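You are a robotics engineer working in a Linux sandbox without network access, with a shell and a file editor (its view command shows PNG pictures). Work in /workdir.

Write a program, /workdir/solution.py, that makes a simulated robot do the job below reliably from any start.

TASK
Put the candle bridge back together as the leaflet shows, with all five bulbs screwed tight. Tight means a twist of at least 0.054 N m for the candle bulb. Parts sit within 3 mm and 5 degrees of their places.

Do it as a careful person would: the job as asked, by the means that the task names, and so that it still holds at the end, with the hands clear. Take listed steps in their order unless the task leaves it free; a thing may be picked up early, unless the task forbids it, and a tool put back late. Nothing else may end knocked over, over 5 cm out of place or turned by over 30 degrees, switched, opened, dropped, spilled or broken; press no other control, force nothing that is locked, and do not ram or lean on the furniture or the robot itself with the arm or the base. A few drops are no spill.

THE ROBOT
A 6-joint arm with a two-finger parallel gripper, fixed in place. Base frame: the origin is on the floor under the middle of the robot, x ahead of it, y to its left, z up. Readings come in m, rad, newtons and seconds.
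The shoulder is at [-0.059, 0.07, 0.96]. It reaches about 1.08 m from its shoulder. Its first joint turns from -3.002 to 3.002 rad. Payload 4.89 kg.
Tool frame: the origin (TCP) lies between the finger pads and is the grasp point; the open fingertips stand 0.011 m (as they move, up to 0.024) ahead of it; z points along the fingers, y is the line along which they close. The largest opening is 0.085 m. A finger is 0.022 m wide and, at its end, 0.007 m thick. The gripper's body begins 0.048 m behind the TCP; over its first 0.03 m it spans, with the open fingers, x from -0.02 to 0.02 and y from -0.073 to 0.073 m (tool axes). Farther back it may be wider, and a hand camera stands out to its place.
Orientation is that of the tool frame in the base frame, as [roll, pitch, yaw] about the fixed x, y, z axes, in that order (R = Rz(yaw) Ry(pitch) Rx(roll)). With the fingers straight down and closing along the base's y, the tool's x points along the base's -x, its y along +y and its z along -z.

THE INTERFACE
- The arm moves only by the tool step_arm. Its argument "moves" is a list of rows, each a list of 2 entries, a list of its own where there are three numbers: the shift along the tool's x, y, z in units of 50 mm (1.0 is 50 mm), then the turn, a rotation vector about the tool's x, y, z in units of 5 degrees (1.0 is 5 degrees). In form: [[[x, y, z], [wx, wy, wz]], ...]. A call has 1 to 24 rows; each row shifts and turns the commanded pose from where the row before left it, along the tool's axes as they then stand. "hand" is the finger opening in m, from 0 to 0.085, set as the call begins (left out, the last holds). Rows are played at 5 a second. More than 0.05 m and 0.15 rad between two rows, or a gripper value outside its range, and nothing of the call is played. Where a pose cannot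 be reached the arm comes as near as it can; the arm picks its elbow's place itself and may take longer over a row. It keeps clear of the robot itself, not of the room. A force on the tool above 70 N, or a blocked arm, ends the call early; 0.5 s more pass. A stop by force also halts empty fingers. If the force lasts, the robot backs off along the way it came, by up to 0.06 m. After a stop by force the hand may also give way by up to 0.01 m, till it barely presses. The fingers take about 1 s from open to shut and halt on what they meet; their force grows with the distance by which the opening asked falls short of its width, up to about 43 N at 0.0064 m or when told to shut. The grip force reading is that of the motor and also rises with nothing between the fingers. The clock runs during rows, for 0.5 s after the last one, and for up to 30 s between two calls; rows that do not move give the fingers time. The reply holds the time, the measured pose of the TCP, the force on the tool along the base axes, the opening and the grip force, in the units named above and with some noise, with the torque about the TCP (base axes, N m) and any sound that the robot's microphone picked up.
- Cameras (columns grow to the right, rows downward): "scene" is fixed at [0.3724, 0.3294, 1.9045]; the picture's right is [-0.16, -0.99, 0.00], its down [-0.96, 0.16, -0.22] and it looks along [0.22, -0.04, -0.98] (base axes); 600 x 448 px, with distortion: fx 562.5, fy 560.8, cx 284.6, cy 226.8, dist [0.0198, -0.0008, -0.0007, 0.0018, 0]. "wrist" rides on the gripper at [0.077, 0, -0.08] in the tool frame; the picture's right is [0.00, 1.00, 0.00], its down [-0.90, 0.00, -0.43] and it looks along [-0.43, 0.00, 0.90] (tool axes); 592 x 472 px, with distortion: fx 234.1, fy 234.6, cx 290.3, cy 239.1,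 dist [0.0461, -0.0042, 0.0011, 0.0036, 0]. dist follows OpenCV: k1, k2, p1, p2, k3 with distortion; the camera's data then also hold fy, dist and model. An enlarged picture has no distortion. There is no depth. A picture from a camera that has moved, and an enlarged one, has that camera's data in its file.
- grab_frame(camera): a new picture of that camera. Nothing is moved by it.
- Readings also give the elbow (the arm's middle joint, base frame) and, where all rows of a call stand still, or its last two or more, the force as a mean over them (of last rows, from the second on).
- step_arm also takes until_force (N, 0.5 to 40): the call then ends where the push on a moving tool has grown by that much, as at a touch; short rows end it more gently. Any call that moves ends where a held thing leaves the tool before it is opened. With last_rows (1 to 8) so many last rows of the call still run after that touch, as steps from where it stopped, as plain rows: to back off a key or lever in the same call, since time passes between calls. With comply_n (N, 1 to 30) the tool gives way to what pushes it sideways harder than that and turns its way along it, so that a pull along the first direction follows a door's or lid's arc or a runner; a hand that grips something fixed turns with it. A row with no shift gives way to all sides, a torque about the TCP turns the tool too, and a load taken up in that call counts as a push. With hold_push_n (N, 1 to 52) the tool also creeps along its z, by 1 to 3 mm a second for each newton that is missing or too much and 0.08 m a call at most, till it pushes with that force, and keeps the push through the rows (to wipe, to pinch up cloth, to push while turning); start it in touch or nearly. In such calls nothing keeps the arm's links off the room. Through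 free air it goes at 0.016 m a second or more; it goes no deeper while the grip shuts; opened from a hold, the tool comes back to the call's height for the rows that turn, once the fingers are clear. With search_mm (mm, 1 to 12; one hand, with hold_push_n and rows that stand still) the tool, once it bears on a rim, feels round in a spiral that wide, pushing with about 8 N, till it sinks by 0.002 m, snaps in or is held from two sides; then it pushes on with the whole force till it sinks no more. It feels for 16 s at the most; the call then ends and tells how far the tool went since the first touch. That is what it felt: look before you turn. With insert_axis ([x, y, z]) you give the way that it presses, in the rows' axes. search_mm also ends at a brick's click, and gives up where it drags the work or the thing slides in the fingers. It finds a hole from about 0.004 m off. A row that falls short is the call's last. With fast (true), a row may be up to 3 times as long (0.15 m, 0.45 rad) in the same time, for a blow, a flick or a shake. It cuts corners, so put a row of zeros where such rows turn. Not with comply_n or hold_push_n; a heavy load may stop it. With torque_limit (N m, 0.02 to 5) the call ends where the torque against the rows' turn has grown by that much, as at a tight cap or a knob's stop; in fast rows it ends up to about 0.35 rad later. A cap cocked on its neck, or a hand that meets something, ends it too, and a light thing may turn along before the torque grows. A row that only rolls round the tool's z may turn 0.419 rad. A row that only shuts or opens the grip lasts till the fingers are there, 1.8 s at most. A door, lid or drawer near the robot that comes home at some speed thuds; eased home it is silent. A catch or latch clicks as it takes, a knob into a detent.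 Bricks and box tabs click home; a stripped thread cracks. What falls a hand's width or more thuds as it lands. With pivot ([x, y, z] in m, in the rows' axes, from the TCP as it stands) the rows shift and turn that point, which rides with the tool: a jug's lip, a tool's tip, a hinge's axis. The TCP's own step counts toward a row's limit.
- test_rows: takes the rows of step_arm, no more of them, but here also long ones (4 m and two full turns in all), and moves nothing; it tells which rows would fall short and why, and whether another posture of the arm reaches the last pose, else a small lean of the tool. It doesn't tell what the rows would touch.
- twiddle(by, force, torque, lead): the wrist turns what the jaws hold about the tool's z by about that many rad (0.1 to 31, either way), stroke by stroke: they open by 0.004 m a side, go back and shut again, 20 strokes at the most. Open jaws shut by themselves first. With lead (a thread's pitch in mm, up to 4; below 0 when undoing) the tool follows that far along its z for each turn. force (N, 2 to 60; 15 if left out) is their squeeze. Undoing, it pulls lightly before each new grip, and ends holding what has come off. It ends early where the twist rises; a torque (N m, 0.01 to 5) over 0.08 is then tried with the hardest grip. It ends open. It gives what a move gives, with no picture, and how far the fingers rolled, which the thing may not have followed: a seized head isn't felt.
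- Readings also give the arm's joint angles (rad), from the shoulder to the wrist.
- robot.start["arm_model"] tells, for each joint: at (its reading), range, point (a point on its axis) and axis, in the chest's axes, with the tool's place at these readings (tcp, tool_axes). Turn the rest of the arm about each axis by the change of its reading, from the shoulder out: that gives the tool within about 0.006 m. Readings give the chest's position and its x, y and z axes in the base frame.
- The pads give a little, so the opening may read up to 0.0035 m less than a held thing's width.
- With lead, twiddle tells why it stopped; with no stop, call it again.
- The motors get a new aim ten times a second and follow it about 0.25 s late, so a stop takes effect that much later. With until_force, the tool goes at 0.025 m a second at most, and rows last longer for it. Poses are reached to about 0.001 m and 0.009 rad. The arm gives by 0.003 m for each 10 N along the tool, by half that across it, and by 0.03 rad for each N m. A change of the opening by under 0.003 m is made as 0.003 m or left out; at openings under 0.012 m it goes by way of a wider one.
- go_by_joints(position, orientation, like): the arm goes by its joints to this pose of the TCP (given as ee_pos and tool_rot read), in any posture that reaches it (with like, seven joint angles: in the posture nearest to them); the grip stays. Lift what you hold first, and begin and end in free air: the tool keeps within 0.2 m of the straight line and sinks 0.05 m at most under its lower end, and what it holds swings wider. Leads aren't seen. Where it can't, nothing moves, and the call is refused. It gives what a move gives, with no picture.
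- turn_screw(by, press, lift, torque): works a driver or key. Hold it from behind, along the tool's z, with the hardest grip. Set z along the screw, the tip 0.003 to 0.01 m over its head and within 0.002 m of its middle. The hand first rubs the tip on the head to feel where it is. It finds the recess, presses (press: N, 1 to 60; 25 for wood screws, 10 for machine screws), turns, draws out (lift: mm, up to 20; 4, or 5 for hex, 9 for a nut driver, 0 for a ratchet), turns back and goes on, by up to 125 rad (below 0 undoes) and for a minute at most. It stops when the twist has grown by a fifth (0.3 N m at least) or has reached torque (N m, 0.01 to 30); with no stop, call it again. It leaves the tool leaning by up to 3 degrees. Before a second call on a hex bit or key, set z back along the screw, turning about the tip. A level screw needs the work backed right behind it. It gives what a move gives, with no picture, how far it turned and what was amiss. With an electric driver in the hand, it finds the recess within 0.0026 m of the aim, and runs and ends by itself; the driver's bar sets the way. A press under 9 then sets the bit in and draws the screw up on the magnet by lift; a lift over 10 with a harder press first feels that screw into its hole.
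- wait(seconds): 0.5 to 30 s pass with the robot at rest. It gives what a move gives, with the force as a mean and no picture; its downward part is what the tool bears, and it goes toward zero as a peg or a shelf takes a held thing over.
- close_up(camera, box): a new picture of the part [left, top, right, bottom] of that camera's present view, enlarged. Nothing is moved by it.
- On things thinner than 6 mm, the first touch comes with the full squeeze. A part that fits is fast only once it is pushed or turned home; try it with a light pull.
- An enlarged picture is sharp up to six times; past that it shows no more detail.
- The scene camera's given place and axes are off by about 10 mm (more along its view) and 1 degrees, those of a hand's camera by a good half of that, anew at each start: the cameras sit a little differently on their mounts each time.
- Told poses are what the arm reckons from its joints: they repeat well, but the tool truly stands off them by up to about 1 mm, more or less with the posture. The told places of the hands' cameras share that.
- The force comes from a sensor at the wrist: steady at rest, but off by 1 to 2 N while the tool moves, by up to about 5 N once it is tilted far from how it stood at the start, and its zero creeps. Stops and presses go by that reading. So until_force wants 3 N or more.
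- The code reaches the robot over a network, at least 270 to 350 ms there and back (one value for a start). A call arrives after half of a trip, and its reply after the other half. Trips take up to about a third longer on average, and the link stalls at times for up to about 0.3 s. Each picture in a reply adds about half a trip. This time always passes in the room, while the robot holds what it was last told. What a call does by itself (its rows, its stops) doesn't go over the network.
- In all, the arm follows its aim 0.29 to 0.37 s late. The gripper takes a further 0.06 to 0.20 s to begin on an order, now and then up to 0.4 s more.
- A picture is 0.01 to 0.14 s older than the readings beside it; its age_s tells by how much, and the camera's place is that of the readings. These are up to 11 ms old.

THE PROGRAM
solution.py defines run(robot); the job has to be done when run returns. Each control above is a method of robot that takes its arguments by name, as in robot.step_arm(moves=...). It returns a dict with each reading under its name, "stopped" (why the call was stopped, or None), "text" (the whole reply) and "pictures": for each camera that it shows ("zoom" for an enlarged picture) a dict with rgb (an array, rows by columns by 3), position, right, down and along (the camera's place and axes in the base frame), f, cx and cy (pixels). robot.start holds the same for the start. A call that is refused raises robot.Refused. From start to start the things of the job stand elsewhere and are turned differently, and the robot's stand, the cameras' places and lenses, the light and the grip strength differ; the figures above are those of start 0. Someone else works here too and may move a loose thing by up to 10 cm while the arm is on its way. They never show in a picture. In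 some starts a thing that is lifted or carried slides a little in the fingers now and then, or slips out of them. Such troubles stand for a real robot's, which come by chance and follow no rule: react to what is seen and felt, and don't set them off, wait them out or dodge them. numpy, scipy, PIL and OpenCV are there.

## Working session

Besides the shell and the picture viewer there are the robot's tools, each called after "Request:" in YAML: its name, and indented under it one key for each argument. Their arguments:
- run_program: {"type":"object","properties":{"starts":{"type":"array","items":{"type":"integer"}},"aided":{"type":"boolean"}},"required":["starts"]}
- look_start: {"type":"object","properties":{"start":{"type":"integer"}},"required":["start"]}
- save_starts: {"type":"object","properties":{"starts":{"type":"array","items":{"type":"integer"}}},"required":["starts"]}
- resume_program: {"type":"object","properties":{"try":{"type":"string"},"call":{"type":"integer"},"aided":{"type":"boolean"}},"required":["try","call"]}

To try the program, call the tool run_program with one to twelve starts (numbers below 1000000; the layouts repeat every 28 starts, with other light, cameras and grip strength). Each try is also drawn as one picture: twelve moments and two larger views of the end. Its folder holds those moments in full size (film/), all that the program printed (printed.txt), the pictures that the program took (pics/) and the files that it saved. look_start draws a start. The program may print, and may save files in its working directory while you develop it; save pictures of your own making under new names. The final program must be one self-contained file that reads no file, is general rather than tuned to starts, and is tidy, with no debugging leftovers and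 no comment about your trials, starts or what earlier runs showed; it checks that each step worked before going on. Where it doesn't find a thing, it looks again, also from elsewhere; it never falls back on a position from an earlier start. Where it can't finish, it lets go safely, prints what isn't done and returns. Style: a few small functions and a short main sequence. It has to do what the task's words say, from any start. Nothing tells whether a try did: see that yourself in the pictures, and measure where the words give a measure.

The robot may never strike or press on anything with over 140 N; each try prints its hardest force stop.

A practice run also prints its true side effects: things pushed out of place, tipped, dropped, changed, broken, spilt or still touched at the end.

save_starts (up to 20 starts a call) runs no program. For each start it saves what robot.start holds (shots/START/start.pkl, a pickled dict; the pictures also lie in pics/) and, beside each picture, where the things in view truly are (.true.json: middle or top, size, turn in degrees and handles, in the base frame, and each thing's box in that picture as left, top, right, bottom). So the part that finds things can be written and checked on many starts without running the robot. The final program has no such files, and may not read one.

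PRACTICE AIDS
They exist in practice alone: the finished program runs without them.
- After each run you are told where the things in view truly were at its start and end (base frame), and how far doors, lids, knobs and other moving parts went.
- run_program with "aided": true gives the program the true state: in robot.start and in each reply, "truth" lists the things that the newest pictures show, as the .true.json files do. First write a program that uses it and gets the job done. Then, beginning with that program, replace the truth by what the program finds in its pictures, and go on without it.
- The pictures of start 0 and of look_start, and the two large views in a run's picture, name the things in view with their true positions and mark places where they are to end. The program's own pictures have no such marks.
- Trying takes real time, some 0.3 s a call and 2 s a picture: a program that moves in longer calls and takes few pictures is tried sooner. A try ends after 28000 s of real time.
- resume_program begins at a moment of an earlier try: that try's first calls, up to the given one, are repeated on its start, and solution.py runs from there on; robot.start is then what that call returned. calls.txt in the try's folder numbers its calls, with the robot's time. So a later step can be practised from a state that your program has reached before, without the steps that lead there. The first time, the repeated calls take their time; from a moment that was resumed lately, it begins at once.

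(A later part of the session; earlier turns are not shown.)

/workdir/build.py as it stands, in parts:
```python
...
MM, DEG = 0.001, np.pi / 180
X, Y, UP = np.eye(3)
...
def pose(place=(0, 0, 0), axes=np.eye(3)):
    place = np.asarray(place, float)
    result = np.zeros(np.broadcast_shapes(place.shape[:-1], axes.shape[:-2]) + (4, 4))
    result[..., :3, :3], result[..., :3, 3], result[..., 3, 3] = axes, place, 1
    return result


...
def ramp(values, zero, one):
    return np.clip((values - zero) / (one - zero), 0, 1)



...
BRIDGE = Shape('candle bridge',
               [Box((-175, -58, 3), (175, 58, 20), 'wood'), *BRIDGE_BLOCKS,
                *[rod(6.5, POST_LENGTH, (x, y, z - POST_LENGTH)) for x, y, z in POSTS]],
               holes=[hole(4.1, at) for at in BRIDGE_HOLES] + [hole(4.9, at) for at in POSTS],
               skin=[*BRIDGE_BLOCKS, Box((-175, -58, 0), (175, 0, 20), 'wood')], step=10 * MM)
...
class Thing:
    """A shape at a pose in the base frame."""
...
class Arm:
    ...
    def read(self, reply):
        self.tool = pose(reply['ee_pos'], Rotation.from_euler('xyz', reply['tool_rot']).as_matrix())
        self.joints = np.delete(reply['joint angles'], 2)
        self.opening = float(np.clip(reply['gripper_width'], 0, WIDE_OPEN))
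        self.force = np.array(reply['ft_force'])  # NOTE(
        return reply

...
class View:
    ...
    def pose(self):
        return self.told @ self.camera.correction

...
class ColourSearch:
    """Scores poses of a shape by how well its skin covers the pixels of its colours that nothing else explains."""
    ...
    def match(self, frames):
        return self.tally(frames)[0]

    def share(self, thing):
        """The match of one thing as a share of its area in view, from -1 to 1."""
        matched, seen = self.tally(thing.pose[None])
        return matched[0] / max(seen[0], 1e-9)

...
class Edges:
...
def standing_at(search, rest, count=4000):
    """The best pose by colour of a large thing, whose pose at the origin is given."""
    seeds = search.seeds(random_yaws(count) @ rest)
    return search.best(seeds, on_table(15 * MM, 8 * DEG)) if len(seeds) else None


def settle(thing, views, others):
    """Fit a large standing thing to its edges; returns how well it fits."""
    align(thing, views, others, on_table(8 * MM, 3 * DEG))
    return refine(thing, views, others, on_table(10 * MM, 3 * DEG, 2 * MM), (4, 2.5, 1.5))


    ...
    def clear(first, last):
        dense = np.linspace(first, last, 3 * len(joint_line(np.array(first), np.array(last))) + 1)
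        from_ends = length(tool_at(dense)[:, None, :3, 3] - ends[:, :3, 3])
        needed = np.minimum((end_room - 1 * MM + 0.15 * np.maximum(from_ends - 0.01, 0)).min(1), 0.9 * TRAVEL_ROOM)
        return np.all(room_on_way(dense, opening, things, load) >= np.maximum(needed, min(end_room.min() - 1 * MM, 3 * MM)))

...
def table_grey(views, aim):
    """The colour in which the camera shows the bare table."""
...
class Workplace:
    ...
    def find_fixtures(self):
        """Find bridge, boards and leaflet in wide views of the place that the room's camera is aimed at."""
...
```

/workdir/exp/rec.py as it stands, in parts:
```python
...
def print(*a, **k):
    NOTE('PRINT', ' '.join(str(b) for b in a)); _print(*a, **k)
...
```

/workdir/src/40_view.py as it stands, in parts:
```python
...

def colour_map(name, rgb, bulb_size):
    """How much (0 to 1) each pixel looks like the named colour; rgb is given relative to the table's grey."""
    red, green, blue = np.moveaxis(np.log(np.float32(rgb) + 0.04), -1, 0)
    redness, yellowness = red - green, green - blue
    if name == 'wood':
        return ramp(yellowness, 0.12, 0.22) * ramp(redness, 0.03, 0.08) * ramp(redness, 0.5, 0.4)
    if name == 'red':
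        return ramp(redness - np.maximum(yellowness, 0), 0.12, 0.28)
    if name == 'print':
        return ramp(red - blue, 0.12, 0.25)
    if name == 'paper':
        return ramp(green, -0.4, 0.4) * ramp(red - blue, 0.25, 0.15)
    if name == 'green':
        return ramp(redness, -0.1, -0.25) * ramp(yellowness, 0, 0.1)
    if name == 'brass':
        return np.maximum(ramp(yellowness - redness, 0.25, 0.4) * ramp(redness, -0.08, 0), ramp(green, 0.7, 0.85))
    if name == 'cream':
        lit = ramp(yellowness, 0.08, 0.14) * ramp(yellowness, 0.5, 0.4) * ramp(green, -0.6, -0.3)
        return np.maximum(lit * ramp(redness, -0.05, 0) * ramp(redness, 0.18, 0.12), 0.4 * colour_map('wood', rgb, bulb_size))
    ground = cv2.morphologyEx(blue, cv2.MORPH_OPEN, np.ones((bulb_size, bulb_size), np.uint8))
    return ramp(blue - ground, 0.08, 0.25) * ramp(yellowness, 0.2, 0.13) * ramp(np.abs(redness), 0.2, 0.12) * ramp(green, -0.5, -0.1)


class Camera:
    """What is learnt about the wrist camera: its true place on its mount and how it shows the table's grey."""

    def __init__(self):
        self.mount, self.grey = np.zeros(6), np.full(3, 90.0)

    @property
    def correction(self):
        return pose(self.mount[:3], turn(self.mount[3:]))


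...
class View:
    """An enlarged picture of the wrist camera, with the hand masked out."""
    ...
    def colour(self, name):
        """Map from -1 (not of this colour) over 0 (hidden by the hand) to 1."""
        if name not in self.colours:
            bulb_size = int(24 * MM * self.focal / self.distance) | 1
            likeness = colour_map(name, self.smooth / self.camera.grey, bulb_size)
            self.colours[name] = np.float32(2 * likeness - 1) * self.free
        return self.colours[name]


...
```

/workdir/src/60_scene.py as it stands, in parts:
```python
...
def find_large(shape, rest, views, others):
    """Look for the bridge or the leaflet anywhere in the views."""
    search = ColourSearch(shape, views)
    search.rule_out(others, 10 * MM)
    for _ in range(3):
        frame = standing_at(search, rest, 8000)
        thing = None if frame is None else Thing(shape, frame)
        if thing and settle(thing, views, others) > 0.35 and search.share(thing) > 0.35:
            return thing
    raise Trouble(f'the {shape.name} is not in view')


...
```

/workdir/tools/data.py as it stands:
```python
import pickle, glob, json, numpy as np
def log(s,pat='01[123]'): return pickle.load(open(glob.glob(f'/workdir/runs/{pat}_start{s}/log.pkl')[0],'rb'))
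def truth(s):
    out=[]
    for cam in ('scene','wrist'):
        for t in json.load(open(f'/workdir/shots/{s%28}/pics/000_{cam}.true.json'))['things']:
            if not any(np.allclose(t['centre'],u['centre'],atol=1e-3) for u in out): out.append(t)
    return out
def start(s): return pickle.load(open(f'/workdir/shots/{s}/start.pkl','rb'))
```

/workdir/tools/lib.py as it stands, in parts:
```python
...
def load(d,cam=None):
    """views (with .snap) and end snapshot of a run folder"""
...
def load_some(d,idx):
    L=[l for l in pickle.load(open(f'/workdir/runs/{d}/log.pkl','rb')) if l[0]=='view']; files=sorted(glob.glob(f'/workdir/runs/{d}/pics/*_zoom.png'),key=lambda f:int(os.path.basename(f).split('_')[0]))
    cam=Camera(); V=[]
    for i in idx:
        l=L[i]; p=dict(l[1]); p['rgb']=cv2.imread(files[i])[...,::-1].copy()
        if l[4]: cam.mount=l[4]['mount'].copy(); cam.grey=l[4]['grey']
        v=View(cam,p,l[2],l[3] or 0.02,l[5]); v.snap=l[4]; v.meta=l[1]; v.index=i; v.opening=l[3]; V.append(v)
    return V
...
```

View /tmp/a.png

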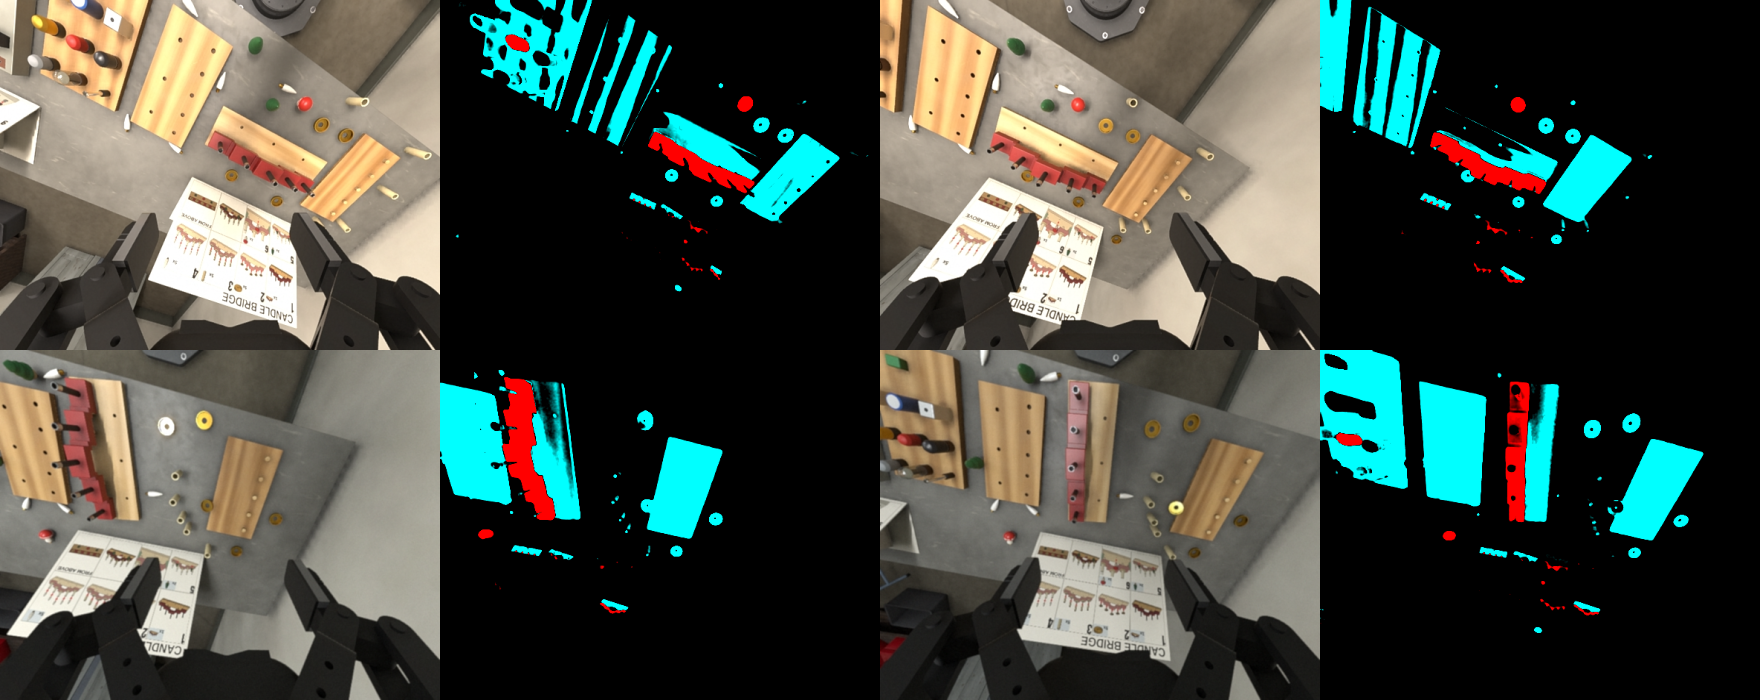

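```bash
cd /workdir && cat > /tmp/t15.py <<'E'
exec(open('/workdir/tools/lib.py').read())
import json
def wide(d,n=3):
    V=load_some(d,range(n)); sc=json.load(open(f'runs/{d}/pics/000_scene.json')); al=np.array(sc['along']); aim=sc['position']+al*(0.74-sc['position'][2])/al[2]
    V[0].camera.mount[:]=0; V[0].camera.grey=table_grey(V,aim); return V,aim
if __name__=='__main__':
  V,aim=wide('029_start47'); v=V[1]
  for name,pts in (('board',[(70,70),(80,70),(90,70),(100,70),(60,70)]),('bridge',[(140,125),(170,135),(210,155)]),('leaf',[(120,260),(190,300)]),('wall',[(400,200),(420,100)]),('table',[(40,250),(200,80)])):
    for x,y in pts:
        c=v.smooth[int(y*472/350),int(x*592/440)]; l=np.log(c/v.camera.grey+0.04); print(name,c.round(),'%.2f %.2f %.2f'%(l[0]-l[1],l[1]-l[2],l[1]))
  print([ (d[4:],wide(d)[0][0].camera.grey.round().astype(int).tolist()) for d in sorted(os.listdir('runs')) if d[:3] in('028','029','024','023')])
  V,aim=wide('028_start34')
  s=ColourSearch(BRIDGE,V)
  for k in range(6):
    f=standing_at(s,pose(aim[2]*UP),8000); t=Thing(BRIDGE,f); m=s.match(f[None]); sup=settle(t,V,[]); print(t.middle,np.arctan2(t.pose[1,0],t.pose[0,0])/DEG,m,sup,s.share(t))
E
python3 /tmp/t15.py
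```

```text
board [255. 219. 145.] 0.07 0.30 0.44
board [254. 210. 137.] 0.11 0.31 0.40
board [249. 182. 118.] 0.23 0.32 0.26
board [255. 231. 154.] 0.03 0.29 0.49
board [254. 204. 134.] 0.14 0.30 0.37
bridge [255. 239. 169.] -0.01 0.23 0.53
bridge [255. 253. 186.] -0.06 0.19 0.58
bridge [255. 221. 154.] 0.06 0.25 0.45
leaf [105.  98.  91.] -0.00 -0.03 -0.34
leaf [254. 255. 247.] -0.07 -0.07 0.59
wall [217. 201. 178.] 0.00 0.01 0.36
wall [198. 183. 162.] 0.00 0.02 0.27
table [113. 109. 100.] -0.04 -0.02 -0.23
table [200. 187. 172.] -0.01 -0.02 0.29
[('start1', [98, 91, 80]), ('start10', [85, 82, 74]), ('start20', [125, 114, 98]), ('start9', [88, 78, 66]), ('start11', [91, 83, 74]), ('start16', [111, 102, 91]), ('start20', [123, 113, 97]), ('start3', [94, 92, 83]), ('start30', [90, 84, 73]), ('start32', [54, 50, 44]), ('start33', [93, 89, 78]), ('start34', [120, 120, 114]), ('start35', [77, 74, 68]), ('start36', [93, 90, 81]), ('start40', [93, 91, 83]), ('start41', [97, 88, 75]), ('start42', [107, 103, 93]), ('start43', [90, 86, 77]), ('start45', [99, 95, 85]), ('start46', [96, 87, 77]), ('start47', [155, 144, 129]), ('start50', [94, 91, 81]), ('start52', [110, 105, 98]), ('start53', [91, 91, 85]), ('start54', [91, 89, 83]), ('start55', [103, 98, 89])]
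[0.64  0.102 0.822] -171.59439308883944 [0.072] 0.3495080890828433 0.7134000723617236
[0.64  0.102 0.822] -171.59513443153494 [0.072] 0.34862066109912576 0.7132934922172958
[0.64  0.102 0.822] -171.59619338595863 [0.072] 0.3486379852027286 0.7133611081205057
[0.64  0.102 0.822] -171.57825097106578 [0.072] 0.34949122418397377 0.7131968483552051
[0.64  0.102 0.822] -171.5969512118613 [0.072] 0.3496466488355055 0.7133255915655281
[0.64  0.102 0.822] -171.6018502096893 [0.072] 0.3497357290261927 0.7132649964250457
```

```bash
cd /workdir && python3 - <<'E'
def sub(p,a,b,n=1):
    s=open(p).read(); assert s.count(a)==1,(p,a,s.count(a)); open(p,'w').write(s.replace(a,b))
p='src/40_view.py'
s=open(p).read(); i=s.index('def colour_map'); j=s.index('class Camera')
s=s[:i]+'''def colour_map(name, rgb, grey, bulb_size):
    """How much (0 to 1) each pixel looks like the named colour, given the grey in which the table is shown."""
    red, green, blue = np.moveaxis(np.log(np.float32(rgb / grey) + 0.04), -1, 0)
    redness, yellowness = red - green, green - blue
    redness_at_most = redness + 0.2 * ramp(rgb[..., 0], 245, 253)
    if name == 'wood':
        return ramp(yellowness + 0.06 * ramp(rgb[..., 1], 245, 253), 0.12, 0.22) * ramp(redness_at_most, 0.03, 0.08) * ramp(redness, 0.5, 0.4)
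    if name == 'red':
        return ramp(redness - np.maximum(yellowness, 0), 0.12, 0.28)
    if name == 'print':
        return ramp(redness_at_most + yellowness, 0.12, 0.25) * ramp(rgb[..., 2], 235, 215)
    if name == 'paper':
        return ramp(green, -0.4, 0.4) * ramp(red - blue, 0.25, 0.15)
    if name == 'green':
        return ramp(redness_at_most, -0.1, -0.25) * ramp(yellowness, 0, 0.1)
    if name == 'brass':
        glare = np.maximum(ramp(green, 0.7, 0.85), ramp(rgb[..., 2], 225, 245))
        return np.maximum(ramp(yellowness - redness, 0.25, 0.4) * ramp(redness_at_most, -0.08, 0), glare)
    if name == 'cream':
        lit = ramp(yellowness, 0.08, 0.14) * ramp(yellowness, 0.5, 0.4) * ramp(green, -0.6, -0.3)
        return np.maximum(lit * ramp(redness_at_most, -0.05, 0) * ramp(redness, 0.18, 0.12), 0.4 * colour_map('wood', rgb, grey, bulb_size))
    ground = cv2.morphologyEx(blue, cv2.MORPH_OPEN, np.ones((bulb_size, bulb_size), np.uint8))
    return ramp(blue - ground, 0.08, 0.25) * ramp(yellowness, 0.2, 0.13) * ramp(np.abs(redness), 0.2, 0.12) * ramp(green, -0.5, -0.1)


'''+s[j:]
s=s.replace("colour_map(name, self.smooth / self.camera.grey, bulb_size)","colour_map(name, self.smooth, self.camera.grey, bulb_size)")
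open(p,'w').write(s)
sub('src/60_scene.py','''        if thing and settle(thing, views, others) > 0.35 and search.share(thing) > 0.35:
            return thing
''','''        support = thing and settle(thing, views, others)
        NOTE('large', shape.name, support, thing and search.share(thing))
        if thing and min(support, search.share(thing)) > 0.2 and support + search.share(thing) > 0.75:
            return thing
''')
E
cat > tools/replay.py <<'E'
exec(open('/workdir/tools/lib.py').read())
import json,types
NOTES=[]
def NOTE(*a): NOTES.append(a)
def exposed(d,idx,grey=None):
    V=load_some(d,idx); cam=V[0].camera
    if grey:
        k=grey/np.median(V[1].rgb[100:300,150:450,1]) if cam.grey[0]==90 else grey/cam.grey[1]
        out=[]
        for v in V:
            im=v.rgb*k+(np.random.default_rng(0).normal(0,1.5,v.rgb.shape) if k<1 else 0)
            out.append(View(cam,dict(v.meta,rgb=np.uint8(np.clip(im+.5,0,255))),v.tool,v.opening,v.distance))
        V=out
    cam.mount=np.zeros(6); return V
class Replay(Workplace):
    def __init__(self,d,grey=None,upto=15):
        L=[l for l in pickle.load(open(f'/workdir/runs/{d}/log.pkl','rb')) if l[0]=='view']
        first=next((i for i,l in enumerate(L) if l[4]),3)
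        self.V=exposed(d,[i for i in [0,1,2,*range(first,first+12)] if i<len(L)],grey)
        sc=json.load(open(f'/workdir/runs/{d}/pics/000_scene.json'))
        self.arm=types.SimpleNamespace(camera=self.V[0].camera,robot=types.SimpleNamespace(start=dict(pictures=dict(scene=sc))))
        self.bridge=self.table=self.leaflet=self.held=None; self.boards,self.furniture,self.loose,self.filled=[],[],[],[]
    def overview(self,aim,turned): return self.V[:3] if turned==0 else []
    def bridge_views(self,_): return self.V[3:9]
    def table_views(self,*a): return self.V[9:15]
RUNS={0:'020_start0',1:'023_start1',3:'024_start3',9:'023_start9',10:'023_start10',11:'024_start11',16:'024_start16',20:'024_start20',21:'018_start21',23:'018_start23'}
for d in os.listdir('/workdir/runs'):
    if d[:3] in('028','029'): RUNS[int(d[9:])%28]=d
E
cat > /tmp/t16.py <<'E'
exec(open('/workdir/tools/replay.py').read())
for k in eval(sys.argv[1]):
  for g in eval(sys.argv[2]):
    NOTES.clear(); r=Replay(RUNS[k],g)
    try: r.find_fixtures(); ok='ok'
    except Trouble as t: ok='FAIL'
    print(k,g,ok,' '.join('%s %.2f %.2f'%(n[1][-4:],n[2],n[3]) for n in NOTES if n[0]=='large'),[np.round(np.sort(n[1].max(1)),2).tolist() for n in NOTES if n[0]=='boards'][:1])
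E
python3 /tmp/t16.py "[19,6]" "[None]" | grep -v looking; (python3 /tmp/t16.py "[2,7,13,22,20]" "[40,150,185]" | grep -v looking > /tmp/o1 & python3 /tmp/t16.py "[5,8,17,25,27]" "[40,150,185]" | grep -v looking > /tmp/o2; wait; cat /tmp/o1 /tmp/o2) | cut -c1-150
```

```text
19 None ok idge 0.81 0.95 flet 0.88 0.70 [[1.63, 1.72, 1.87]]
6 None ok idge 0.35 0.72 flet 0.57 0.59 [[1.3, 1.37, 1.42]]
2 40 ok idge 0.81 0.94 flet 0.89 0.74 [[1.65, 1.65, 1.91]]
2 150 ok idge 0.81 0.84 flet 0.87 0.74 [[1.63, 1.65, 1.92]]
2 185 ok idge 0.80 0.42 flet 0.86 0.56 [[1.57, 1.59, 1.72]]
7 40 ok idge 0.76 0.98 flet 0.96 0.76 [[1.56, 1.59, 1.87]]
7 150 ok idge 0.76 0.96 flet 0.93 0.80 [[1.56, 1.57, 1.85]]
7 185 ok idge 0.72 0.37 flet 0.78 0.54 [[1.38, 1.47, 1.48]]
13 40 ok idge 0.65 0.95 flet 0.69 0.82 [[1.6, 1.7, 1.89]]
13 150 ok idge 0.65 0.94 flet 0.67 0.81 [[1.57, 1.69, 1.88]]
13 185 ok idge 0.63 0.55 flet 0.63 0.67 [[1.5, 1.58, 1.83]]
22 40 ok idge 0.85 0.92 flet 0.99 0.71 [[1.66, 1.68, 1.87]]
22 150 ok idge 0.85 0.87 flet 0.99 0.66 [[1.67, 1.68, 1.87]]
22 185 ok idge 0.84 0.48 flet 0.99 0.52 [[1.53, 1.58, 1.65]]
20 40 ok idge 0.64 0.65 flet 0.91 0.65 [[1.61, 1.64, 1.94]]
20 150 ok idge 0.63 0.65 flet 0.91 0.65 [[1.61, 1.63, 1.94]]
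20 185 ok idge 0.61 0.33 flet 0.88 0.59 [[1.58, 1.62, 1.92]]
5 40 ok idge 0.66 0.94 flet 0.86 0.77 [[1.58, 1.7, 1.87]]
5 150 ok idge 0.65 0.95 flet 0.84 0.77 [[1.57, 1.69, 1.87]]
5 185 ok idge 0.62 0.51 flet 0.74 0.71 [[1.52, 1.63, 1.74]]
8 40 ok idge 0.60 0.92 flet 0.98 0.71 [[1.59, 1.8, 1.82]]
8 150 ok idge 0.59 0.92 flet 0.99 0.72 [[1.58, 1.81, 1.84]]
8 185 ok idge 0.57 0.47 flet 0.94 0.65 [[1.55, 1.67, 1.8]]
17 40 ok idge 0.73 0.96 flet 0.90 0.79 [[1.48, 1.63, 1.9]]
17 150 ok idge 0.72 0.91 flet 0.90 0.78 [[1.5, 1.61, 1.9]]
17 185 ok idge 0.70 0.41 flet 0.89 0.64 [[1.45, 1.56, 1.8]]
25 40 ok idge 0.72 0.97 flet 0.88 0.75 [[1.58, 1.61, 1.87]]
25 150 ok idge 0.72 0.95 flet 0.82 0.79 [[1.56, 1.63, 1.86]]
25 185 ok idge 0.70 0.43 flet 0.77 0.56 [[1.48, 1.5, 1.7]]
27 40 ok idge 0.84 0.92 flet 0.99 0.74 [[1.67, 1.7, 1.89]]
27 150 ok idge 0.84 0.89 flet 0.99 0.68 [[1.68, 1.68, 1.88]]
27 185 ok idge 0.84 0.44 flet 0.98 0.54 [[1.6, 1.61, 1.63]]
```

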